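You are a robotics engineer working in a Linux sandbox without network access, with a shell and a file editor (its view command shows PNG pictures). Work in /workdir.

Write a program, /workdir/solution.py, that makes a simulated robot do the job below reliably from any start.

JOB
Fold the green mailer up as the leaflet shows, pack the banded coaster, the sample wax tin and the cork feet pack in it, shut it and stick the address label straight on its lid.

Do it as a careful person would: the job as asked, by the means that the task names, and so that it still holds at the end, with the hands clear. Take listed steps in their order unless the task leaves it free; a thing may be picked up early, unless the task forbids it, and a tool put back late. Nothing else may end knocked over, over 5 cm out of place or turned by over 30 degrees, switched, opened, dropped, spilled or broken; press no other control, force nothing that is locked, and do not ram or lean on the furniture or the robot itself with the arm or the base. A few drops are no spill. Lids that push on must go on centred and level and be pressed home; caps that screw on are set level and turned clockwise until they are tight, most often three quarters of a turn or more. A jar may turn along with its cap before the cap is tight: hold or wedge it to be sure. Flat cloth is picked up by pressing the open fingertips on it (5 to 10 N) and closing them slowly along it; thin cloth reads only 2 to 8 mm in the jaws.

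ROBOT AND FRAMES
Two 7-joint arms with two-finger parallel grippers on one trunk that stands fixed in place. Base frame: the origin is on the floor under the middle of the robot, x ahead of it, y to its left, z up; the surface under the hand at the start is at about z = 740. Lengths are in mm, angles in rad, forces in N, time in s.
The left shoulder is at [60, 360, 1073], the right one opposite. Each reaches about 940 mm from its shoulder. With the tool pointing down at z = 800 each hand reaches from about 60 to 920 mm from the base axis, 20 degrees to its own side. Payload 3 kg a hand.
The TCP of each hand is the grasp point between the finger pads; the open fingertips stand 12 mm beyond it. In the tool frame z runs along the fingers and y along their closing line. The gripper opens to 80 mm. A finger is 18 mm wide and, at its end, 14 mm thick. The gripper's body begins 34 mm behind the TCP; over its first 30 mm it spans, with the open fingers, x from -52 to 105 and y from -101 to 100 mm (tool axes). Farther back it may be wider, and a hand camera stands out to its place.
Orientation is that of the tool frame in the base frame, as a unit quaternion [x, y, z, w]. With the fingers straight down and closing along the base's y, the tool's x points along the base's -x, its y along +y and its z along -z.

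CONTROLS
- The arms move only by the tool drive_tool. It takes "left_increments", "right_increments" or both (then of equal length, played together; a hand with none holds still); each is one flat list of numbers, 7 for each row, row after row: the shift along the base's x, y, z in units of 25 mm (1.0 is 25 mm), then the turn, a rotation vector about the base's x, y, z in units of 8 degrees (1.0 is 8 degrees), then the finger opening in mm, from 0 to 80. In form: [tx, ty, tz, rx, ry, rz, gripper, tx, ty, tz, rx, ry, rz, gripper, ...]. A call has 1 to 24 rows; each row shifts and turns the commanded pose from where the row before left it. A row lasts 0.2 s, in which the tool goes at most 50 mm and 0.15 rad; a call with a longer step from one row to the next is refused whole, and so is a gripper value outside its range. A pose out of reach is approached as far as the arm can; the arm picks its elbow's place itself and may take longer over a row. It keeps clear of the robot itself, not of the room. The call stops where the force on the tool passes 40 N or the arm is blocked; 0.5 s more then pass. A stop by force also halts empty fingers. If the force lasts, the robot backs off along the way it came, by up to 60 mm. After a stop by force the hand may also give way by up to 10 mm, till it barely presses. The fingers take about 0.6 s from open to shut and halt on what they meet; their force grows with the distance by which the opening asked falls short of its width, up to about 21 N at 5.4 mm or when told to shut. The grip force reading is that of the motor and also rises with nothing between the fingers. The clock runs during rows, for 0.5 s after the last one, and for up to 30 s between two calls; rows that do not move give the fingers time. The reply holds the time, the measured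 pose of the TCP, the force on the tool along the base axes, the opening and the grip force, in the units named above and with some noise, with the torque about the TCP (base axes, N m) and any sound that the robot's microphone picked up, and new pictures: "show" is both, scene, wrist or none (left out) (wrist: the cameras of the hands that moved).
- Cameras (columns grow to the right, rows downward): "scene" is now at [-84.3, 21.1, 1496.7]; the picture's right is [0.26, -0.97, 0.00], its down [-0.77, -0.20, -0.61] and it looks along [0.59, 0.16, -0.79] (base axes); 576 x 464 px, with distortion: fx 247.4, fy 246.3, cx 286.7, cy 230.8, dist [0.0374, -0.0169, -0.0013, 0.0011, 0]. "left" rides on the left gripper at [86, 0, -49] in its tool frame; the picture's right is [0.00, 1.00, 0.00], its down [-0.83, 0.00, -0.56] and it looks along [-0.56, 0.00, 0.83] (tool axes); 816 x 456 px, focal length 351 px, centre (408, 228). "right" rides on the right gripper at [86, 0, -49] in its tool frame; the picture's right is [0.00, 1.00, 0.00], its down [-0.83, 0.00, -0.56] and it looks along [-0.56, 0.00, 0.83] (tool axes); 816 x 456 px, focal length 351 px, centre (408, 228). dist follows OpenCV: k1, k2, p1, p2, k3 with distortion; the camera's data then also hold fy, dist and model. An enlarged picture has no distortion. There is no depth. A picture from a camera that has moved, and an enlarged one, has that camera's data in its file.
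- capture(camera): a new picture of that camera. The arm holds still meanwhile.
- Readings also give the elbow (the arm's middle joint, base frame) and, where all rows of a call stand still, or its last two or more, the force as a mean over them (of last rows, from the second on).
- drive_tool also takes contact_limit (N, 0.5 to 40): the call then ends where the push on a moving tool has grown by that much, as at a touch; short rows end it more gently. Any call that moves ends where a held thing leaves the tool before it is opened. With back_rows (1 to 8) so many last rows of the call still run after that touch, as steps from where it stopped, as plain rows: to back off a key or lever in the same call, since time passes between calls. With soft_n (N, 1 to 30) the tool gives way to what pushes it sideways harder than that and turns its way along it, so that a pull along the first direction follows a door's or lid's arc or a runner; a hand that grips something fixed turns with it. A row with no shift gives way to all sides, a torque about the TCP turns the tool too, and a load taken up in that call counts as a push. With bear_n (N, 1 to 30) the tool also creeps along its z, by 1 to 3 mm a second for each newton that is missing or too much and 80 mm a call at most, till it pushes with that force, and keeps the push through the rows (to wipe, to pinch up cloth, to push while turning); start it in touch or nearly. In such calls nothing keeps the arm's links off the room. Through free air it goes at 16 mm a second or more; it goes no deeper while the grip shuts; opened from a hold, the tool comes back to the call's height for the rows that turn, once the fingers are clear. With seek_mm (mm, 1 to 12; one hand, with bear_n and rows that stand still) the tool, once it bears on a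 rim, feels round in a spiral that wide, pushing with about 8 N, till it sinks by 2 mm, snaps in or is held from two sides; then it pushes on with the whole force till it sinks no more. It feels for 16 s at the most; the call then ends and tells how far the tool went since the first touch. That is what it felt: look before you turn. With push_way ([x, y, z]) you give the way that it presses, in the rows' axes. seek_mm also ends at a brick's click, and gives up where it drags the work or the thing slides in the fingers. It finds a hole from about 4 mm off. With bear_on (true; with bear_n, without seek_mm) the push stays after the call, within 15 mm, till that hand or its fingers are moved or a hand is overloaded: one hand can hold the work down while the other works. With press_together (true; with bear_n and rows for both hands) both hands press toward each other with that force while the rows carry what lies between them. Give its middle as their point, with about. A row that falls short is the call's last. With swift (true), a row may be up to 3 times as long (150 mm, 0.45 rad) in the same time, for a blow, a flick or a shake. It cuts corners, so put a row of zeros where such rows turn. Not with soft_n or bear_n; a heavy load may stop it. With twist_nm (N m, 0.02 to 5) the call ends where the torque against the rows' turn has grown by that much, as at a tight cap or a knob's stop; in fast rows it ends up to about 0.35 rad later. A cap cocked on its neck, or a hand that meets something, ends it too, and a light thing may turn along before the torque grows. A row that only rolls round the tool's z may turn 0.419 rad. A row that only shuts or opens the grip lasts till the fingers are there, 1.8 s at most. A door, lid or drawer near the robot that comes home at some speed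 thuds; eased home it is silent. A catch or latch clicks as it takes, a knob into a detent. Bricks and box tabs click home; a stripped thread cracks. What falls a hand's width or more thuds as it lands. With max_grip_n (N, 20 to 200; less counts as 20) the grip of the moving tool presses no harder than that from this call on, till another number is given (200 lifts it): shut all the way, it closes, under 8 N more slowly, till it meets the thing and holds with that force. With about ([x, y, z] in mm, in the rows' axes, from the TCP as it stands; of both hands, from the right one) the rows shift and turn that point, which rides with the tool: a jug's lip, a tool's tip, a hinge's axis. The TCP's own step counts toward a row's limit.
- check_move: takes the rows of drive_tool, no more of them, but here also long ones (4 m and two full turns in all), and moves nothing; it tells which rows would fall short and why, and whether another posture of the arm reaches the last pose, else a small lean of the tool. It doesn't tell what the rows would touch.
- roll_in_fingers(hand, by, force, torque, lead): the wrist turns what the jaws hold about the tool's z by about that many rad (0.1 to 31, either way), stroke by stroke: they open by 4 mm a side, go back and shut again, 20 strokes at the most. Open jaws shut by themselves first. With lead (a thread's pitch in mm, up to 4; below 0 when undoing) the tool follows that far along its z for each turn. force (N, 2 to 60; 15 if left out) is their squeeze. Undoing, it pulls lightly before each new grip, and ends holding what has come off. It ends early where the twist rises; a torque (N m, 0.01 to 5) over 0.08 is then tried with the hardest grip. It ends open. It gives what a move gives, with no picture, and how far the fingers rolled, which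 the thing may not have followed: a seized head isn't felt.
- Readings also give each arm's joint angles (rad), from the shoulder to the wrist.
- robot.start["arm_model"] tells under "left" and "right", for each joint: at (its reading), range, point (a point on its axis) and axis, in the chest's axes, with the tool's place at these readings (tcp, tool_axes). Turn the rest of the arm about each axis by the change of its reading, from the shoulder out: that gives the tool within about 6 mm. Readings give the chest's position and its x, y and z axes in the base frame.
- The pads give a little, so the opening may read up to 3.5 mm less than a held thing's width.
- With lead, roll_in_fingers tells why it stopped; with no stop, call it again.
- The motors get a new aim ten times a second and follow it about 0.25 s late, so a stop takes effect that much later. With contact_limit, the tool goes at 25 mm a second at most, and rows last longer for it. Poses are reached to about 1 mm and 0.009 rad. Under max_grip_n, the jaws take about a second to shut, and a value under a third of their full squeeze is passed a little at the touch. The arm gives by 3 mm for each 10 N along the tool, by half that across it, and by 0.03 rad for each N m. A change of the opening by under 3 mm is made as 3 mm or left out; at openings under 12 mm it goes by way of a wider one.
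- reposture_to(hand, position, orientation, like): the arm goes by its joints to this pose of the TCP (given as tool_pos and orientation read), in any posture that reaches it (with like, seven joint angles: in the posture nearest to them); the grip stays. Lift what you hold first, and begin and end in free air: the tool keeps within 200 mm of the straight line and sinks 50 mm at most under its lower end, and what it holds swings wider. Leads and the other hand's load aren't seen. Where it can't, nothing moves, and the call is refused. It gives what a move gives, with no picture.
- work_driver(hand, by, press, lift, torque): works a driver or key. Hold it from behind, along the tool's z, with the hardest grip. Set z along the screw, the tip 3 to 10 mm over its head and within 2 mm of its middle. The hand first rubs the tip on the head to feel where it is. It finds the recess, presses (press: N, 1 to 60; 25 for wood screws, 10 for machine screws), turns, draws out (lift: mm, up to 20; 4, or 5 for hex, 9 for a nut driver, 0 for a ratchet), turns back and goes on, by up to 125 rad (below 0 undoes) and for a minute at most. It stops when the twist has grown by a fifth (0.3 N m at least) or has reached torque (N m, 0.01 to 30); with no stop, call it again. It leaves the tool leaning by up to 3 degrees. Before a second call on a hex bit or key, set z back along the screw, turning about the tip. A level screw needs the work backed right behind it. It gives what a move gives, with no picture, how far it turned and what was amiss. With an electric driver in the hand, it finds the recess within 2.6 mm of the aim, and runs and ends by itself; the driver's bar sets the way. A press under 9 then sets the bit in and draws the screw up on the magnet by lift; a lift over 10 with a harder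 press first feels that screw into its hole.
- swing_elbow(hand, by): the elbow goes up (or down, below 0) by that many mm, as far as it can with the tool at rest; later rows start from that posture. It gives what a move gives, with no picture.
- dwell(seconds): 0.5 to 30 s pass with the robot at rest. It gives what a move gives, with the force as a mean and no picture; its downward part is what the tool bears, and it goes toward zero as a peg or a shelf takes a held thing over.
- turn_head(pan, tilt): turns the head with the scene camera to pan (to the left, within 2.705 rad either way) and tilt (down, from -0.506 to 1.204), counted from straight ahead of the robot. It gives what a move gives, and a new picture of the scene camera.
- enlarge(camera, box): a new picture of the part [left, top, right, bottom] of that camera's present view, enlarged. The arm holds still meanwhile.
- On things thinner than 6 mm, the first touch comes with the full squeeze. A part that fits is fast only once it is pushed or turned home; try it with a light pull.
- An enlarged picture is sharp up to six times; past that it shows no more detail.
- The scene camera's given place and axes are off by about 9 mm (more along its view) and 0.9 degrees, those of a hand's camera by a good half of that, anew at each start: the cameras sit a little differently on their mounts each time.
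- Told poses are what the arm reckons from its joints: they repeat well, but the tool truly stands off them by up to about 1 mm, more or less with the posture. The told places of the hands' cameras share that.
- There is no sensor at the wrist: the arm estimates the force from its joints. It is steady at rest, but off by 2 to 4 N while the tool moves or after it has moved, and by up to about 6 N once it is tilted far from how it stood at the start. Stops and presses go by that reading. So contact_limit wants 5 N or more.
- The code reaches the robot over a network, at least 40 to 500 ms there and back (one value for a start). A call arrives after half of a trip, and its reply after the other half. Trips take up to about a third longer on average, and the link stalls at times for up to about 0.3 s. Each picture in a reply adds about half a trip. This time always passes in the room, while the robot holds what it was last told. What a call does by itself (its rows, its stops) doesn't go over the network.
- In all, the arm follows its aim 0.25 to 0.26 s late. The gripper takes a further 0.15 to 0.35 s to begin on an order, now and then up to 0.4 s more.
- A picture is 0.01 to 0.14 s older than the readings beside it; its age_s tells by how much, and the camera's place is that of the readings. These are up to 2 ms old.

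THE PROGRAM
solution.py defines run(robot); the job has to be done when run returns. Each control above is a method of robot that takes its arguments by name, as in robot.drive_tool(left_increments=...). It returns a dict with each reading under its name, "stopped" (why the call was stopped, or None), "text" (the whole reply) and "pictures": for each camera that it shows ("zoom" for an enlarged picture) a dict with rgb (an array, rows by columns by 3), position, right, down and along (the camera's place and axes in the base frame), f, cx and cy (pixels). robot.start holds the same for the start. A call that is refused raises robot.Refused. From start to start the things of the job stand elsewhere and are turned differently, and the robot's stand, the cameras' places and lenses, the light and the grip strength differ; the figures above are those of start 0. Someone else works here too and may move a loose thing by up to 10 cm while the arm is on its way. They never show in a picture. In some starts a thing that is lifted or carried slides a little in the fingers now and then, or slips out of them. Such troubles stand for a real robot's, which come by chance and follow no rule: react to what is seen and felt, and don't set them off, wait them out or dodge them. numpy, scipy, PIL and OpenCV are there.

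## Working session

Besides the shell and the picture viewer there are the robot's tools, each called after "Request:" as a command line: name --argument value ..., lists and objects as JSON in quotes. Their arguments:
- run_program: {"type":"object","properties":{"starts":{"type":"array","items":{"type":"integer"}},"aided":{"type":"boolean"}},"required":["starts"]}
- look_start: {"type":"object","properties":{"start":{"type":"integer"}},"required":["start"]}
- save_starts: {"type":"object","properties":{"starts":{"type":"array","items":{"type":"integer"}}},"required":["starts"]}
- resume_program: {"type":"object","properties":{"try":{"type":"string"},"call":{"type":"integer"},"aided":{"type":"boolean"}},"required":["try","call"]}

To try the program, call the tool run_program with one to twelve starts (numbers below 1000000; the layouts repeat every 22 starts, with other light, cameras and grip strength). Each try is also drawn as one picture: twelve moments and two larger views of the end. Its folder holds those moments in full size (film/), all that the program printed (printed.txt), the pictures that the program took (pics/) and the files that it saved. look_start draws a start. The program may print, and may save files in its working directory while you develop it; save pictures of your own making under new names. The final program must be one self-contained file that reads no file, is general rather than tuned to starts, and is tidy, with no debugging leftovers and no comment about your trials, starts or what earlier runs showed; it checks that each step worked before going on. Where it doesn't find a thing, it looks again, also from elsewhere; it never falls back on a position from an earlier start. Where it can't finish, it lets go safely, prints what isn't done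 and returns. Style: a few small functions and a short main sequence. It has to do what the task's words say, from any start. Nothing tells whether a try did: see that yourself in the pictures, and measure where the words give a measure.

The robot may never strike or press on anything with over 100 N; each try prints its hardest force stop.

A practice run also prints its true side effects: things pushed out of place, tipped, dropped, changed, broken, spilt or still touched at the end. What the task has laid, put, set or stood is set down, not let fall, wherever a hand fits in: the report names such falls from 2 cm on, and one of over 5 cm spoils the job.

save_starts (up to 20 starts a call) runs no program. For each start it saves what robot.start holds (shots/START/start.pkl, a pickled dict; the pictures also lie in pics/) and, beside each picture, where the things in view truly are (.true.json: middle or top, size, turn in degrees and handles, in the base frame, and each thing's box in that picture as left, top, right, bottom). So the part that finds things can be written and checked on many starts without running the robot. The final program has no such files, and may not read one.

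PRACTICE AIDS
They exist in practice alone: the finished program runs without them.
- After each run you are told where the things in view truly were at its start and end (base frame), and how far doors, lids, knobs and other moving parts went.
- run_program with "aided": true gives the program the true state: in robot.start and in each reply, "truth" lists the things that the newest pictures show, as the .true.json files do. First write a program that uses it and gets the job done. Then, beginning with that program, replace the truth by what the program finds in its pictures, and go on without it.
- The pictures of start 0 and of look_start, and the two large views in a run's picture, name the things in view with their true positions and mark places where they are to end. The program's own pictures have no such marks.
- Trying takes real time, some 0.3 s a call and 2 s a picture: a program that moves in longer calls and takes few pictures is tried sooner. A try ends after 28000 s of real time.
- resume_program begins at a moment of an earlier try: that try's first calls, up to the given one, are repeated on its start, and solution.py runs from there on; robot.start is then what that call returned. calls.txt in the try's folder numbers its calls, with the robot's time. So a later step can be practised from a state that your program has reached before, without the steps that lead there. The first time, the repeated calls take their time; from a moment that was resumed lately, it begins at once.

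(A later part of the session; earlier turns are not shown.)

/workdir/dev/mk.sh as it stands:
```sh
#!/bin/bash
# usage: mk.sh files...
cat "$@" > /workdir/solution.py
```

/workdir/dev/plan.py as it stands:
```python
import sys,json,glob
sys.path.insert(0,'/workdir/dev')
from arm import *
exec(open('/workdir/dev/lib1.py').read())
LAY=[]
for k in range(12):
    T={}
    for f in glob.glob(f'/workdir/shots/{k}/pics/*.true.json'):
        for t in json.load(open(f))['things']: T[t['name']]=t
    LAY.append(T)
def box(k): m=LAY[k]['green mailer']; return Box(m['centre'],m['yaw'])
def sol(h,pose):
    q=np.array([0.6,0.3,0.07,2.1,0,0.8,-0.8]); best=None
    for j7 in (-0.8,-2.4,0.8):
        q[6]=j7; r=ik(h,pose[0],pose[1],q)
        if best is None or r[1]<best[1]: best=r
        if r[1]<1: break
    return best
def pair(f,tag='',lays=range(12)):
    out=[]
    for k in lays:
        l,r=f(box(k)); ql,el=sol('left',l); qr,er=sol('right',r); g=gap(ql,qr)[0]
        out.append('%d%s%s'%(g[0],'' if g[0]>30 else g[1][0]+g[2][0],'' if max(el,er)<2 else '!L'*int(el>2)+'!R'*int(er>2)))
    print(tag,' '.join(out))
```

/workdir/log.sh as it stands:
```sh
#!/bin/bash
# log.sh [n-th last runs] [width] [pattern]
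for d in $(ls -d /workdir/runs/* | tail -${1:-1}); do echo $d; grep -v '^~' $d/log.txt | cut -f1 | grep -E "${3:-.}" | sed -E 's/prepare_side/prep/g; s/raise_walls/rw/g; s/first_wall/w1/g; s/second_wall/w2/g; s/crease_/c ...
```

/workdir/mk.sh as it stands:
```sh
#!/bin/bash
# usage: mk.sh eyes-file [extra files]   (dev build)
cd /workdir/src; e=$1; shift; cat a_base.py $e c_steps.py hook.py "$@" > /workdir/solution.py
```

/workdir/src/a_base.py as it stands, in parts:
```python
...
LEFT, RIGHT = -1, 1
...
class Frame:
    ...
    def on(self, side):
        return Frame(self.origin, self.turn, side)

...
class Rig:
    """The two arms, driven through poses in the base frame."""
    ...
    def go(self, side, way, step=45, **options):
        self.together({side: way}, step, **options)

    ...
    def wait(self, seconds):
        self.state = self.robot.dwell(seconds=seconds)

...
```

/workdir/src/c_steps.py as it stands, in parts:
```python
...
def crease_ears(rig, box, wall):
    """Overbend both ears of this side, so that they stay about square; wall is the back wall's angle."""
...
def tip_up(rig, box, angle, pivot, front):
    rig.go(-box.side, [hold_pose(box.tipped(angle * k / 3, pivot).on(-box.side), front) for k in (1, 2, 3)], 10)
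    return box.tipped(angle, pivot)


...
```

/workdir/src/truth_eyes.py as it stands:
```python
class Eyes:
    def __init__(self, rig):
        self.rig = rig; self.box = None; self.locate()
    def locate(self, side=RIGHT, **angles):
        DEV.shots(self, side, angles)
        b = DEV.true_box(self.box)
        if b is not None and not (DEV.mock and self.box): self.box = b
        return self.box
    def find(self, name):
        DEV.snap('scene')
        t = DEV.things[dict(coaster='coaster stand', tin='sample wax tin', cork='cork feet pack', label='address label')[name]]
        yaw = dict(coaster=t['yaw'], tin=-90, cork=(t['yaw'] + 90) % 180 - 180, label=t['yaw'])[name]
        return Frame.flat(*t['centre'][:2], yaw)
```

```bash
cd /workdir && cat dev/lib1.py | head -150; cat dev/geo.py
```

```text
import numpy as np, cv2, pickle, sys
from scipy.spatial.transform import Rotation as Rot
from PIL import Image
np.set_printoptions(precision=1, suppress=True, linewidth=200)
def V(*a): return np.array(a, float)
def unit(v): v=np.asarray(v,float); return v/np.linalg.norm(v)
def frame(z, x):
    z=unit(z); x=np.asarray(x,float); x=unit(x-z*(x@z)); return np.column_stack([x,np.cross(z,x),z])
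def rot(axis, deg): return Rot.from_rotvec(unit(axis)*np.radians(deg)).as_matrix()
def sin(a): return np.sin(np.radians(a))
def cos(a): return np.cos(np.radians(a))
def lerp(a,b,t): return np.asarray(a,float)*(1-t)+np.asarray(b,float)*t
HANDS=('left','right'); HAND={1:'right',-1:'left'}
UP=V(0,0,1)
class Abort(Exception): pass
def run(robot):
    g=Rig(robot)
    try: main(g)
    except Abort: g.look('ABORT',name='abort')
class Rig:
    strict=True
    def __init__(s, robot):
        sys.stdout=open('log.txt','w',buffering=1)
        s.robot=robot; s.r=robot.start if 'time' in robot.start else robot.dwell(seconds=0.5); s.grip={h:float(np.clip(s.r[h+'_grip_width'],0,80)) for h in HANDS}
        for h in HANDS:
            if s.grip[h]<5: s.grip[h]=0.
        s.n=0; s.things={}; s.cmd={h:s.pose(h) for h in HANDS}; s.calls=0
        s.note(s.r); s.calls=0
        st=dict(s.r,arm_model=robot.start.get('arm_model') or ARM_MODEL); s.arms={S:Arm(st,S) for S in (-1,1)}
        if s.r['time']>0: s.snap('scene'); s.calls=1+('time' not in robot.start)
    def note(s,r):
        s.calls+=1
        if 'time' in r: s.r=r
        s.n+=1
        for x in r.get('truth') or []: s.things[x['name'].replace('green mailer ','')]=dict(x,t=s.n)
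        return r
    def pose(s,h): return V(*s.r[h+'_tool_pos']), Rot.from_quat(s.r[h+'_orientation']).as_matrix()
    def force(s,h): return V(*s.r[h+'_contact_force'])
    def width(s,h): return s.r[h+'_grip_width']
    def rows(s,h,way,step,turn):
        p,R=s.cmd[h]; g=s.grip[h]; out=[]
        for w in way:
            q=p if w[0] is None else np.asarray(w[0],float); Q=R if len(w)<2 or w[1] is None else w[1]
            g=g if len(w)<3 or w[2] is None else w[2]
            rv=Rot.from_matrix(Q@R.T).as_rotvec()
            n=max(1,int(np.ceil(max(np.linalg.norm(q-p)/step,np.linalg.norm(rv)/turn))))
            out+=[[*((q-p)/n/25),*(np.degrees(rv)/n/8),g]]*n
            p,R=q,Q
        s.grip[h]=g; s.cmd[h]=(p,R)
        return out
    def go(s,ways,step=45,turn=0.14,**kw):
        rows={HAND.get(h,h):s.rows(HAND.get(h,h),w,step,turn) for h,w in ways.items() if w}
        n=max(map(len,rows.values()))
        for h in rows: rows[h]+=[[0]*6+[s.grip[h]]]*(n-len(rows[h]))
        for i in range(0,n,24):
            a={h+'_increments':[float(x) for r in rows[h][i:i+24] for x in r] for h in rows}
            r=s.note(s.robot.drive_tool(**a,**kw))
            extra=[l for l in r['text'].split('\n') if l and not l.startswith(('time','left_','right_','chest','head','left joints','right joints','stops so','truth'))]
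            if extra: print('NOTE',s.calls,[e[:150] for e in extra])
            if any('out of reach' in e for e in extra):
                print('JOINTS',s.r['left_joint angles'],s.r['right_joint angles'])
                if s.strict: raise Abort
            if r['stopped']:
                if s.strict and 'contact_limit' not in kw: raise Abort
                for h in rows: s.cmd[h]=s.pose(h)
                break
        for h in rows:
            e=s.pose(h)[0]-s.cmd[h][0]; a=np.degrees(Rot.from_matrix(s.pose(h)[1]@s.cmd[h][1].T).magnitude())
            if np.linalg.norm(e)>10 or a>4: print('SHORT',h,e,round(a),np.round(s.r[h+'_joint angles'],2))
            if np.linalg.norm(e)>16 or a>8 or (np.linalg.norm(e)>3 and np.linalg.norm(s.force(h))<6): s.cmd[h]=s.pose(h)
        return r
    def home(s,S,pose,swivel=45):
        h=HAND[S]; q,e=s.arms[S].posture(pose[0],pose[1],swivel)
        s.note(s.robot.reposture_to(hand=h,position=[float(x) for x in pose[0]],orientation=[float(x) for x in Rot.from_matrix(pose[1]).as_quat()],like=[float(x) for x in q])); s.cmd[h]=pose[:2]
        print('home',h,q.round(2).tolist(),round(e),np.round(s.r[h+'_joint angles'],2).tolist())
    def elbow(s,S,want=58):
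        h=HAND[S]; arm=s.arms[S]; q=V(*s.r[h+'_joint angles']); P,_,p,R=arm.fk(q); now=np.degrees(arm.swivel(P)[0])
        if abs(now-want)<12: return
        for w in np.linspace(now,want,8): q=arm.ik(p,R,q,w)[0]
        p,R=s.cmd[h]
        try: s.note(s.robot.reposture_to(hand=h,position=[float(x) for x in p],orientation=[float(x) for x in Rot.from_matrix(R).as_quat()],like=[float(x) for x in q]))
        except s.robot.Refused: print('REFUSED')
        print('elbow',h,round(now),s.swivels())
    def swivels(s): return [round(np.degrees(a.swivel(a.fk(V(*s.r[HAND[S]+'_joint angles']))[0])[0])) for S,a in s.arms.items()]
    def snap(s,cam,name=None,box=None):
        r=s.note(s.robot.enlarge(camera=cam,box=box) if box else s.robot.capture(camera=cam))
        pic=r['pictures']['zoom' if box else cam]
        if name:
            Image.fromarray(pic['rgb']).save(name+'.png'); pickle.dump(pic,open(name+'.pkl','wb'))
        return pic
    def angles(s):
        for w,k in (('back wall','left back ear'),('back wall','right back ear'),('front wall','left front ear'),('front wall','right front ear')):
            e=s.things.get(k)
            if e and e['t']==s.n and s.things.get(w,{}).get('t')!=s.n and s.things['green mailer']['tilt']<2:
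                a=V(*e['axis']); a*=np.sign(a[2]); a=rot(UP,-s.things['green mailer']['yaw'])@a; s.things[w]=dict(now=np.degrees(np.arctan2(a[2],a[1]*(1 if 'back' in w else -1))),t=s.n)
        return ' '.join(''.join(w[0] for w in k.split()).upper()+'=%.0f'%v['now'] for k,v in sorted(s.things.items()) if 'now' in v and v['t']==s.n and abs(v['now'])>0.7)
    def look(s,tag,M=np.eye(3),name=None):
        if getattr(s.robot,'mock',0) is True: s.robot.tag=str(tag); return
        if name:
            p=s.r_pic=s.snap('scene'); 
        s.snap('scene') if not name else s.zoom(name)
        t=s.things['green mailer']
        print('#%d'%s.calls,tag,'|',s.angles(),'|',[int(x) for x in t['centre']],t['yaw'],t['tilt'],'L',M.T@s.force('left'),s.width('left'),'R',M.T@s.force('right'),s.width('right'),'sw',s.swivels(),'\t\t\tJ',s.r['left_joint angles'],s.r['right_joint angles'])
    def zoom(s,name,half=75):
        p=s.r_pic; d=V(*s.things['green mailer']['centre'])+V(0,0,70)-p['position']; z=d@p['along']
        x,y=p['cx']+p['f']*(d@p['right'])/z,p['cy']+p['f']*(d@p['down'])/z
        r=s.note(s.robot.enlarge(camera='scene',box=[int(x-half*1.24),int(y-half),int(x+half*1.24),int(y+half)]))
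        s.shots=getattr(s,'shots',0)+1
        im=r['pictures']['zoom']['rgb'].copy(); cv2.putText(im,name,(5,22),0,0.7,(255,255,0),2)
        Image.fromarray(im).save('z%02d.png'%s.shots)
class Box:
    """frame on the table; side=-1 mirrors u"""
    def __init__(s,c,yaw,side=1,M=None):
        s.c=V(c[0],c[1],740 if M is None else c[2]); s.yaw=yaw; s.M=rot(UP,yaw) if M is None else M; s.side=side; s.A=s.M@np.diag([side,1,1])
    def on(s,side): return Box(s.c,s.yaw,side,s.M)
    def tipped(s,rho,u=-172):
        Q=rot(-s.side*s.M[:,1],rho); p=s.at(u,0,0); return Box(p+Q@(s.c-p),s.yaw,s.side,Q@s.M)
    def at(s,*p): return s.c+s.A@V(*p)
    def pose(s,p,z,x,grip=None): return s.at(*p),frame(s.A@V(*z),s.A@V(*x)),grip
    def tip(s,p,z,x,grip=None): return s.pose(V(*p)-12*unit(z),z,x,grip)
def true_box(g):
    t=g.things['green mailer']; n=t['t']
    A=[(0,0)]; B=[t['centre'][:2]]
    for k,a in {'left outer wall':(-103.2,0),'right outer wall':(103.2,0),'front wall':(0,-63.8),'back wall':(0,63.8)}.items():
        x=g.things.get(k)
        if x and x['t']==n and 'pivot' in x: A.append(a); B.append(x['pivot'][:2])
    A=np.array(A,float); B=np.array(B,float); a=A-A.mean(0); b=B-B.mean(0); yaw=t['yaw']
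    if len(A)>2: yaw=np.clip(np.degrees(np.arctan2((a[:,0]*b[:,1]-a[:,1]*b[:,0]).sum(),(a*b).sum())),yaw-0.5,yaw+0.5)
    if t['tilt']>2: return Box(V(*t['centre'])-rot(UP,yaw)[:,1]*63.8*(1-cos(t['tilt'])),yaw)
    return Box(B.mean(0)-rot(UP,yaw)[:2,:2]@A.mean(0),yaw)
DN=(0,0,-1); OUT=(1,0,0); IN=(-1,0,0); FRONT=(0,-1,0); BACK=(0,1,0)
STILL=[(None,)]
def along(i): return V(0,cos(i),-sin(i))       # tool direction at inclination i, pointing away from the robot
def ori(a,b,psi):
    z=-unit(V(np.tan(np.radians(a)),np.tan(np.radians(b)),1)); return z,V(cos(psi),-sin(psi),0)   # psi 0: camera outward, 90: toward the robot
def earpose(b,wall,th,h,r,a,bk,psi,sg=1,off=15,up=0):
    w=V(0,sg*cos(wall),sin(wall)); f=V(0,-sg*sin(wall),cos(wall)); e=V(1,0,0)*cos(th)+f*sin(th); n=V(1,0,0)*sin(th)-f*cos(th)
    z,x=ori(a,bk,psi)
    return b.tip(V(99.8,sg*63.8,1.45)+h*w+r*e+off*n-up*z,z,x,0)
BH=V(0,63.8,1.45)
def wall_grip(b,u,incl,tilt=0,grip=0,dv=0,dz=0):
    hinge=BH-127.6*along(tilt)+V(u,dv,dz)
    return b.pose(hinge-57*along(incl),along(incl),OUT,grip)
class Rolled:
    """the box tipped about its far side crease, so that this side rises"""
    def __init__(s,b,rho): s.b=b; s.Q=rot((0,-1,0),rho); s.p=V(-172,0,0)
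    def pose(s,p,z,x,grip=None): return s.b.pose(s.p+s.Q@(V(*p)-s.p),s.Q@V(*z),s.Q@V(*x),grip)
    def pt(s,p): return s.p+s.Q@(V(*p)-s.p)
def inner(b,C,a,w,v=0):
    """tip centre of the inner finger at C=(u,z); lean a outward"""
exec(open('/workdir/dev/plan.py').read())
def fill(poly,step=5):
    P=np.array(poly,float); pts=[]
    for a,b in zip(P,np.roll(P,-1,0)):
        n=int(np.linalg.norm(b-a)/3)+1; pts+=[a+(b-a)*k/n for k in range(n)]
    c=P.astype(np.float32)
    pts+=[(x,y) for x in np.arange(P[:,0].min(),P[:,0].max(),step) for y in np.arange(P[:,1].min(),P[:,1].max(),step) if cv2.pointPolygonTest(c,(x,y),False)>0]
    return np.c_[np.array(pts),np.full(len(pts),1.45)]
def rect(u0,u1,v0,v1): return [(u0,v0),(u1,v0),(u1,v1),(u0,v1)]
# name: parent, pivot, axis, outline
PAN={'base':(None,None,None,rect(-103,103,-63.8,63.8)),
 'FW':('base',(0,-63.8),(-1,0),rect(-100.5,100.5,-130.2,-63.8)),'BW':('base',(0,63.8),(1,0),rect(-100.5,100.5,63.8,131.7)),
 'L':('BW',(0,131.7),(1,0),rect(-92.3,92.3,131.7,256.1)),'T':('L',(0,256.1),(1,0),[(-87.5,256),(87.5,256),(87.5,298),(80,312),(66,317.5),(-66,317.5),(-80,312),(-87.5,298)])}
for s,k in ((1,'R'),(-1,'L')):
    m=lambda P:[(s*u,v) for u,v in P]; ear=[(99.8,67.5),(157,67.5),(159.8,70.5),(159.8,113),(135,126),(99.8,128.5)]
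    PAN[k+'FE']=('FW',(s*99.8,0),(0,-s),m([(u,-v) for u,v in ear])); PAN[k+'BE']=('BW',(s*99.8,0),(0,-s),m(ear))
    PAN[k+'OW']=('base',(s*103.2,0),(0,-s),m(rect(103.2,170.2,-65.5,65.5))); PAN[k+'WT']=(k+'OW',(s*170.2,0),(0,-s),m(rect(170.2,177.2,-61.5,61.5)))
    PAN[k+'IW']=(k+'WT',(s*177.2,0),(0,-s),m([(177.2,-61.5),(243.5,-58.5),(243.5,58.5),(177.2,61.5)]))
    PAN[k+'W']=('L',(s*92.2,0),(0,-s),m([(92.2,134),(105,137),(120,146),(135,163),(150,188),(150,229),(92.2,250)]))
PTS={k:fill(p[3]) for k,p in PAN.items()}
def xf(k,A):
    par,piv,ax,_=PAN[k]
    if par is None: return np.eye(3),np.zeros(3)
    R,t=xf(par,A); Q=rot((*ax,0),A.get(k,0)); p=V(*piv,1.45); return R@Q,t+R@(p-Q@p)
def card(A): return {k:PTS[k]@xf(k,A)[0].T+xf(k,A)[1] for k in PAN}
def parts(w):
    B={'f+':(-9,9,w/2,w/2+14,-10,12),'f-':(-9,9,-w/2-14,-w/2,-10,12),'F+':(-10,10,w/2,w/2+24,-36,-10),'F-':(-10,10,-w/2-24,-w/2,-36,-10),
       'body':(-23,23,-101,101,-60,-35),'Body':(-31,31,-101,101,-103,-60),'block':(-53,-30,-17,17,-86,-47),'cam':(30,110,-15,15,-88,-49)}
    return B
def sdf(P,pose):
    L=(P-pose[0])@pose[1]; out={}
    for k,b in parts(pose[2] or 0).items():
        b=np.array(b,float); d=np.maximum(b[::2]-L,L-b[1::2]); out[k]=np.linalg.norm(np.maximum(d,0),axis=1)+np.minimum(d.max(1),0)
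    d=np.c_[np.hypot(L[:,0],L[:,1])-44,np.maximum(L[:,2]+103,-270-L[:,2])]; out['l7']=np.linalg.norm(np.maximum(d,0),axis=1)+np.minimum(d.max(1),0)
    return out
def near(A,pose,lim=8,skip=()):
    """pose in the box frame"""
    out=[]
    for k,P in card(A).items():
        if k in skip: continue
        d=min((v.min()-1.45,n) for n,v in sdf(P,pose).items())
        if d[0]<lim: out.append('%s/%s %.0f'%(k,d[1],d[0]))
    return out
def corners(pose):
    return np.array([pose[0]+pose[1]@V(x,y,z) for b in parts(pose[2] or 0).values() for x in b[:2] for y in b[2:4] for z in b[4:]])
O=Box((0,0),0); O.c=V(0,0,0)
def solid(t,tent=False):
    a,b,c=t['size']; R=rot(UP,t['yaw']); z0,z1=t['foot_top_z']
    g=np.array([(x,y,z) for x in np.linspace(-a/2,a/2,int(a/10)+2) for y in np.linspace(-b/2,b/2,int(b/10)+2) for z in np.linspace(0,z1-z0,int((z1-z0)/10)+2)])
    if tent: g=g[abs(abs(g[:,1])-(b/2)*(1-g[:,2]/c))<6]
    return g@R.T+V(*t['centre'][:2],z0)
def clutter(k):
    T=LAY[k]; C={}
    if 'mailer leaflet' not in T:
        c=box(k).at(*{0:(257,-10),2:(172,150),3:(257,120),4:(232,180),5:(177,110),6:(157,190),7:(212,60),9:(210,185),10:(192,105),11:(227,210)}[k],0)+V(96,-210,0)
        T['mailer leaflet']=dict(centre=c,size=[420,193,265],yaw=-90,foot_top_z=[740,1005])
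    C['leaf']=solid(T['mailer leaflet'],True)
    if 'coaster stand' in T: s=T['coaster stand']; C['coas']=np.r_[solid(s),solid(dict(s,size=[16,96,99],foot_top_z=[740,839]))]
    for n in ('sample wax tin','cork feet pack'):
        if n in T: C[n[:4]]=solid(T[n])
    for n,t in T.items():
        if 'feeder' in n: C['feed']=solid(t)
    if 'address label' in T: C['label']=solid(dict(T['address label'],size=[110,140,75],foot_top_z=[740,816]))
    return C
CL=[clutter(k) for k in range(12)]
def room(h,f,tag=''):
    """f(box)->pose; least distance of the hand and wrist to the clutter, per layout"""
    out=[]
    for k in range(12):
        pose=f(box(k)); q,e=sol(h,pose); K=caps(h,q); best=(999,'')
        for n,P in CL[k].items():
            best=min(best,(min(v.min() for v in sdf(P,pose).values()),n))
            for c in ('fore','bulge','wrist','l6'):
                a,b,r=K[c]; s=np.clip((P-a)@(b-a)/((b-a)@(b-a)),0,1)[:,None]; best=min(best,(np.linalg.norm(P-a-s*(b-a),axis=1).min()-r,n+c[0].upper()))
        out.append('%d%s%s'%(best[0],best[1] if best[0]<25 else '','!'*int(e>2)))
    print(tag,' '.join(out))
def ori(a,b,psi):
    z=-unit(V(np.tan(np.radians(a)),np.tan(np.radians(b)),1)); return z,V(cos(psi),-sin(psi),0)   # psi 0: camera outward, 90: toward the robot
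def shifted(b,du,dv): return Box(b.at(du,dv,0),b.yaw)
```

```bash
cd /workdir && cat src/t.py; grep '^~' runs/099_start1/log.txt | sed -n '45,90p' | cut -f1 | cut -c1-150; ls runs/099_start1 runs/099_start1/film; sed -n 50,90p runs/099_start1/calls.txt | cut -c1-150
```

```text
def main(robot):
    rig=Rig(robot); rig.park(LEFT); rig.park(RIGHT); eyes=Eyes(rig)
    b=eyes.box
    for v in (158,145):
      for az in (0,15,30):
        print(v,az,[[round(float(rig.cost(1,[raised(b.tip((-20,v,9), rot(UP,-az)@lean(a), (-1, 0, 0), 0),h)])),1) for h in (0,250)] for a in (40,48)], [[round(float(rig.cost(1,[raised(b.tip((-20,v,9), rot(UP,-az)@lean(a), (1, 0, 0), 0),h)])),1) for h in (0,250)] for a in (40,48)])
~47 raise_walls/roll_over:25  L [0 0 0] 0.0 R [ 1 -1  2] 55.6 
~48 raise_walls/roll_over:26  L [ 1 -1  0] 0.0 R [1 0 0] 55.6 
~49 raise_walls:4  L [0 0 0] 0.0 R [ 0 -1  2] 55.6 
~50 raise_walls:4  L [ 0 -1 -1] 0.0 R [-1  0  1] 55.6 
~53 prepare_side/hold_front:2  L [ 0  1 -1] 0.0 R [0 0 3] 55.6 
~54 prepare_side/hold_front:2  L [0 0 0] 0.0 R [2 0 2] 49.6 
~55 prepare_side/hold_front:3  L [-1  0  1] 0.0 R [ 0 -1  2] 49.6 
~56 prepare_side/hold_front:4  L [-1  0  0] 0.0 R [-1 -1  2] 2.2 
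~60 prepare_side/tip_up:1  L [ 0 -1  0] 0.0 R [1 0 2] 2.3 
~61 prepare_side/crease_ears:14  L [0 0 0] 0.0 R [-1  1  1] 2.3 
~62 prepare_side/crease_ears:14  L [ 0 -2  0] 0.0 R [0 0 1] 2.3 
~63 prepare_side/crease_ears:15  L [0 0 1] 0.0 R [-1 -2  2] 2.4 
~65 prepare_side/crease_ears:15  L [-1  0  0] 0.0 R [-2 -2  1] 2.5 
~66 prepare_side/crease_ears:16  L [ 0 -1 -1] 0.0 R [1 0 3] 2.5 
~67 prepare_side/crease_ears:17  L [-2  0 -1] 0.0 R [0 0 2] 2.4 
~69 prepare_side/crease_ears:17  L [ 0 -1  0] 0.0 R [1 0 0] 2.5 
~70 prepare_side:10  L [0 0 0] 0.0 R [ 0 -1  1] 2.5 
~71 prepare_side:11  L [-1 -1  0] 0.0 R [ 2 -2  3] 2.5 
~72 prepare_side/free_front:1  L [-1 -1  0] 0.0 R [ 0 -1  1] 44.3 
~73 prepare_side/free_front:2  L [-1 -1  0] 0.0 R [0 0 1] 44.2 
~74 prepare_side:13  L [-1  0 -1] 0.0 R [-1  0  3] 44.2 
~78 prepare_side/hold_front:2  L [ 0  1 -1] 0.0 R [ 0 -1  2] 44.2 
~79 prepare_side/hold_front:2  L [-1  0 -1] 50.1 R [0 0 2] 44.2 
~80 prepare_side/hold_front:3  L [ 0 -1  0] 50.1 R [0 0 2] 44.2 
~81 prepare_side/hold_front:4  L [-1 -2  0] 2.7 R [1 0 2] 44.2 
runs/099_start1:
calls.txt
film
film.png
log.txt
pics
printed.txt
solution.py
views.pkl
z01.png
z02.png

runs/099_start1/film:
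00_0s.png
01_16s.png
02_28s.png
03_44s.png
04_64s.png
05_85s.png
06_99s.png
07_113s.png
08_139s.png
09_156s.png
10_164s.png
11_166s.png
50 103.4 s reposture_to
51 103.5 s capture
52 103.6 s enlarge
53 107.7 s reposture_to
54 109.3 s drive_tool
55 110.9 s drive_tool
56 112.5 s drive_tool
57 112.6 s capture
58 112.7 s capture
59 113.0 s enlarge
60 115.0 s drive_tool
61 117.9 s reposture_to
62 118.9 s drive_tool
63 123.9 s drive_tool
64 128.5 s dwell
65 131.1 s drive_tool
66 133.7 s drive_tool
67 138.6 s drive_tool
68 143.4 s dwell
69 146.0 s drive_tool
70 147.2 s drive_tool
71 148.7 s drive_tool
72 150.6 s drive_tool
73 152.2 s drive_tool
74 155.3 s reposture_to
75 155.4 s capture
76 155.6 s capture
77 155.7 s enlarge
78 158.5 s reposture_to
79 160.7 s drive_tool
80 162.2 s drive_tool
81 163.8 s drive_tool
82 163.9 s capture
83 164.0 s capture
84 164.2 s capture
85 164.3 s enlarge
86 165.0 s drive_tool
87 165.1 s capture
88 165.4 s enlarge
89 165.7 s capture
90 165.8 s enlarge
```

View /workdir/runs/099_start1/film/08_139s.png

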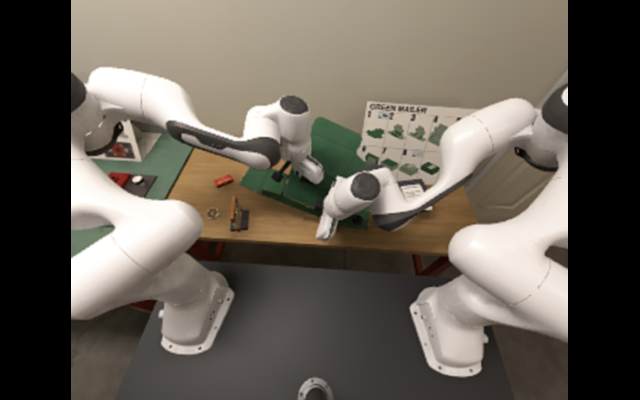

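View /workdir/runs/099_start1/z01.png

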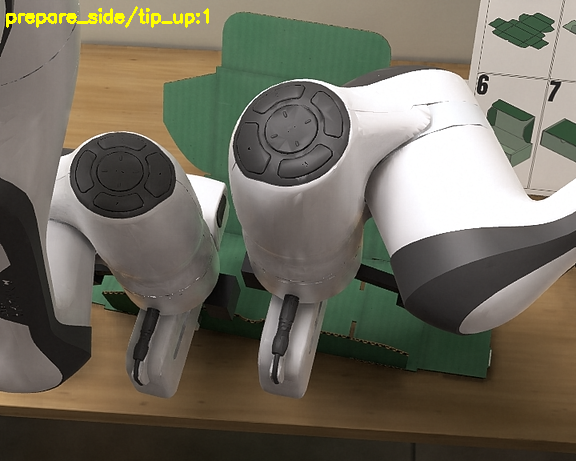

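```bash
cd /workdir && cat > src/t.py <<'E'
def crease_ear(rig, side, way, back):
    for p in way: rig.go(side, [p], 12)
    rig.wait(4)
    rig.go(side, back, 20)
WATCH=('crease_ear','tip_up'); ZOOM=('crease_ear',)
def main(robot):
    rig=Rig(robot); rig.opening[RIGHT]=0; eyes=Eyes(rig)
    box = eyes.box.on(LEFT)
    crease_ears(rig, tip_up(rig, box, 22, -172, 78), 72)
E
./mk.sh truth_eyes.py t.py; cat dev/sheet.py
```

```text
import sys,glob,numpy as np
from PIL import Image
d=sorted(glob.glob('/workdir/runs/*'))[-int(sys.argv[1]) if len(sys.argv)>1 else -1]
pat=sys.argv[2] if len(sys.argv)>2 else 'z*.png'
fs=sorted(glob.glob(d+'/'+pat)); n=len(fs); c=min(n,3 if n!=4 else 2) if n<=9 else 4
ims=[Image.open(f) for f in fs]; w=480 if c<4 else 400; h=int(w*max(i.height/i.width for i in ims))
S=Image.new('RGB',(c*w,h*((n+c-1)//c)))
for k,i in enumerate(ims): S.paste(i.resize((w,int(w*i.height/i.width)),Image.LANCZOS),(k%c*w,k//c*h))
S.save('/workdir/pics/sheet.png')
```

Request:
resume_program --try "099_start1" --call 56 --aided true

```text
start 1: the program ran to its end; ended at 162 s after 64 calls; force stops 0; side effects: pk box front is still touched; picture: runs/100_start1/film.png
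truly, at the start (base frame, mm): green mailer middle [410.0, 85.0, 741.0], turned -99.0 degrees; banded coaster middle [322.0, 318.0, 791.0], turned -90.0 degrees; green mailer inside top [414.0, 84.0, 743.0], turned -99.0 degrees; sample wax tin middle [341.0, 425.0, 748.0], turned -175.0 degrees; cork feet pack middle [503.0, 432.0, 748.0], turned 126.0 degrees; address label middle [426.0, -325.0, 815.0], turned -77.0 degrees; green mailer left inner wall middle [443.0, 292.0, 741.0], turned to 0.0 degrees (shut 90.0, open 0.0); green mailer left wall top middle [437.0, 257.0, 741.0], turned to 0.0 degrees (shut 90.0, open 0.0); coaster stand middle [322.0, 318.0, 748.0], turned -80.0 degrees; green mailer tuck flap middle [693.0, 40.0, 741.0], turned to -0.0 degrees (shut 90.0, open 0.0); green mailer right lid wing middle [584.0, -61.0, 741.0], turned to 0.0 degrees (shut 90.0, open 0.0); green mailer left outer wall middle [432.0, 220.0, 741.0], turned to 0.0 degrees (shut 90.0, open 0.0); green mailer lid middle [601.0, 55.0, 741.0], turned to -0.0 degrees (shut 90.0, open 0.0); green mailer left front ear middle [335.0, 227.0, 741.0], turned to -0.0 degrees (shut 90.0, open 0.0); green mailer left back ear middle [525.0, 197.0, 741.0], turned to 0.0 degrees (shut 90.0, open 0.0); mailer leaflet middle [650.0, -335.0, 873.0], turned -94.0 degrees
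truly, at the end (base frame, mm): green mailer middle [409.0, 67.0, 798.0], turned -100.0 degrees; banded coaster middle [322.0, 318.0, 791.0], turned -90.0 degrees; green mailer inside top [413.0, 66.0, 799.0], turned -100.0 degrees; sample wax tin middle [341.0, 425.0, 748.0], turned -175.0 degrees; cork feet pack middle [503.0, 432.0, 748.0], turned 126.0 degrees; address label middle [426.0, -325.0, 815.0], turned -77.0 degrees; green mailer front wall middle [337.0, 68.0, 832.0], turned to 74.5 degrees (shut 90.0, open 0.0); green mailer right front ear middle [317.0, -52.0, 789.0], turned to -0.1 degrees (shut 90.0, open 0.0); green mailer left lid wing middle [545.0, 120.0, 942.0], turned to 0.4 degrees (shut 90.0, open 0.0); green mailer right outer wall middle [388.0, -61.0, 755.0], turned to 1.9 degrees (shut 90.0, open 0.0); green mailer left back ear middle [479.0, 149.0, 870.0], turned to 70.1 degrees (shut 90.0, open 0.0); green mailer right wall top middle [382.0, -96.0, 745.0], turned to 8.8 degrees (shut 90.0, open 0.0); green mailer left wall top middle [436.0, 230.0, 854.0], turned to -0.0 degrees (shut 90.0, open 0.0); green mailer left outer wall middle [431.0, 195.0, 842.0], turned to -0.1 degrees (shut 90.0, open 0.0); green mailer left front ear middle [357.0, 188.0, 872.0], turned to -1.0 degrees (shut 90.0, open 0.0); green mailer left inner wall middle [442.0, 264.0, 866.0], turned to -0.0 degrees (shut 90.0, open 0.0)
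truly, parts that move: green mailer left inner wall turns from 90 (shut) to 0 (open) degrees: 0 at the start, 0 to 0 on the way, -0 at the end; green mailer left wall top turns from 90 (shut) to 0 (open) degrees: 0 at the start, 0 to 0 on the way, -0 at the end; green mailer tuck flap turns from 90 (shut) to 0 (open) degrees: -0 at the start, -0 to 1.3 on the way, 1.2 at the end; green mailer right lid wing turns from 90 (shut) to 0 (open) degrees: 0 at the start, 0 to 0.4 on the way, 0.4 at the end; green mailer left outer wall turns from 90 (shut) to 0 (open) degrees: 0 at the start, -0.2 to 0.2 on the way, -0.1 at the end; green mailer lid turns from 90 (shut) to 0 (open) degrees: -0 at the start, -0.2 to 11.5 on the way, -0.2 at the end; green mailer left front ear turns from 90 (shut) to 0 (open) degrees: -0 at the start, -1.1 to 1.5 on the way, -1 at the end; green mailer left back ear turns from 90 (shut) to 0 (open) degrees: 0 at the start, 0 to 139 on the way, 70.1 at the end
```

```bash
cd /workdir && ./log.sh; python3 dev/sheet.py 1 'z0[1-9].png'
```

```text
/workdir/runs/100_start1
@0  | BW=61 FW=76 | [410, 82, 742] -99.0 0 L [0 0 0] 0.0 R [-1  1  2] 2.2
#4 tip_up:1 | BW=61 FW=76 RIW=8 ROW=2 RWT=10 | [409, 69, 804] -99.0 21 L [-1  0  1] 0.0 R [0 0 2] 2.3 
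#8 c_ears/c_ear:1 | BW=61 FW=75 RIW=8 ROW=2 RWT=8 | [409, 66, 795] -99.0 18 L [-4 -1  6] 0.0 R [ 4  1 -4] 2.4 
#11 c_ears/c_ear:1 | FW=74 RIW=7 ROW=2 RWT=8 | [410, 67, 796] -100.0 18 L [ 0 -1  1] 0.0 R [-1  1  0] 2.4 
#14 c_ears/c_ear:1 | FW=74 RIW=8 ROW=2 RWT=8 | [409, 67, 798] -100.0 19 L [-1 -1  1] 0.0 R [-1 -1  1] 2.4 
#17 c_ears/c_ear:1 | FW=74 RIW=8 ROW=2 RWT=8 | [409, 67, 797] -100.0 19 L [-1 -1 -1] 0.0 R [-1 -1  0] 2.4 
#20 c_ears/c_ear:1 | FW=74 ROW=2 RWT=8 | [409, 67, 797] -100.0 19 L [-1  0  0] 0.0 R [-1 -1  0] 2.4 
#23 c_ears/c_ear:1 | BW=61 FW=74 ROW=2 RWT=8 | [409, 67, 798] -100.0 19 L [0 0 0] 0.0 R [ 0  0 -1] 2.4 
#26 c_ears/c_ear:1 | BW=61 FW=74 ROW=2 RWT=9 | [409, 67, 797] -100.0 19 L [ 0  0 -1] 0.0 R [ 0 -1 -1] 2.5 
#29 c_ears/c_ear:1 | BW=61 FW=74 ROW=2 RWT=9 | [409, 67, 797] -100.0 19 L [-1  0  1] 0.0 R [ 0  0 -1] 2.5 
#33 c_ears/c_ear:3 | FW=74 RIW=8 ROW=2 RWT=9 | [409, 67, 798] -100.0 19 L [ 0  1 -2] 0.0 R [-1  2  2] 2.5 
#37 c_ears/c_ear:1 | FW=74 RIW=8 ROW=2 RWT=9 | [409, 67, 798] -100.0 19 L [-1 -1 -1] 0.0 R [-1  1  2] 2.5 
#40 c_ears/c_ear:1 | FW=74 LBE=14 ROW=2 RWT=9 | [409, 67, 797] -100.0 19 L [-2  1  0] 0.0 R [0 1 1] 2.5 
#43 c_ears/c_ear:1 | FW=77 LBE=28 ROW=2 RWT=6 | [408, 67, 801] -99.0 19 L [ 0  0 -1] 0.0 R [ 0 -2  0] 2.5 
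#46 c_ears/c_ear:1 | FW=78 LBE=60 ROW=2 RWT=6 | [409, 66, 803] -100.0 19 L [-1  0 -1] 0.0 R [ 1 -3  2] 2.5 
#49 c_ears/c_ear:1 | BW=76 FW=78 LBE=90 ROW=2 | [409, 66, 802] -100.0 19 L [-1 -1 -1] 0.0 R [ 0 -2  1] 2.5 
#52 c_ears/c_ear:1 | BW=75 FW=77 LBE=116 ROW=2 | [409, 66, 801] -100.0 19 L [-1 -1  0] 0.0 R [1 1 1] 2.5 
#55 c_ears/c_ear:1 | BW=74 FW=76 LBE=130 ROW=2 | [409, 66, 800] -100.0 19 L [-1 -1  0] 0.0 R [0 1 1] 2.4 
#58 c_ears/c_ear:1 | BW=72 FW=75 LBE=139 ROW=2 | [409, 66, 798] -100.0 19 L [0 0 0] 0.0 R [1 1 1] 2.4 
#62 c_ears/c_ear:3 | FW=74 LBE=70 ROW=2 RWT=9 | [409, 67, 798] -100.0 19 L [ 0  0 -2] 0.0 R [-1  0  2] 2.4 
```

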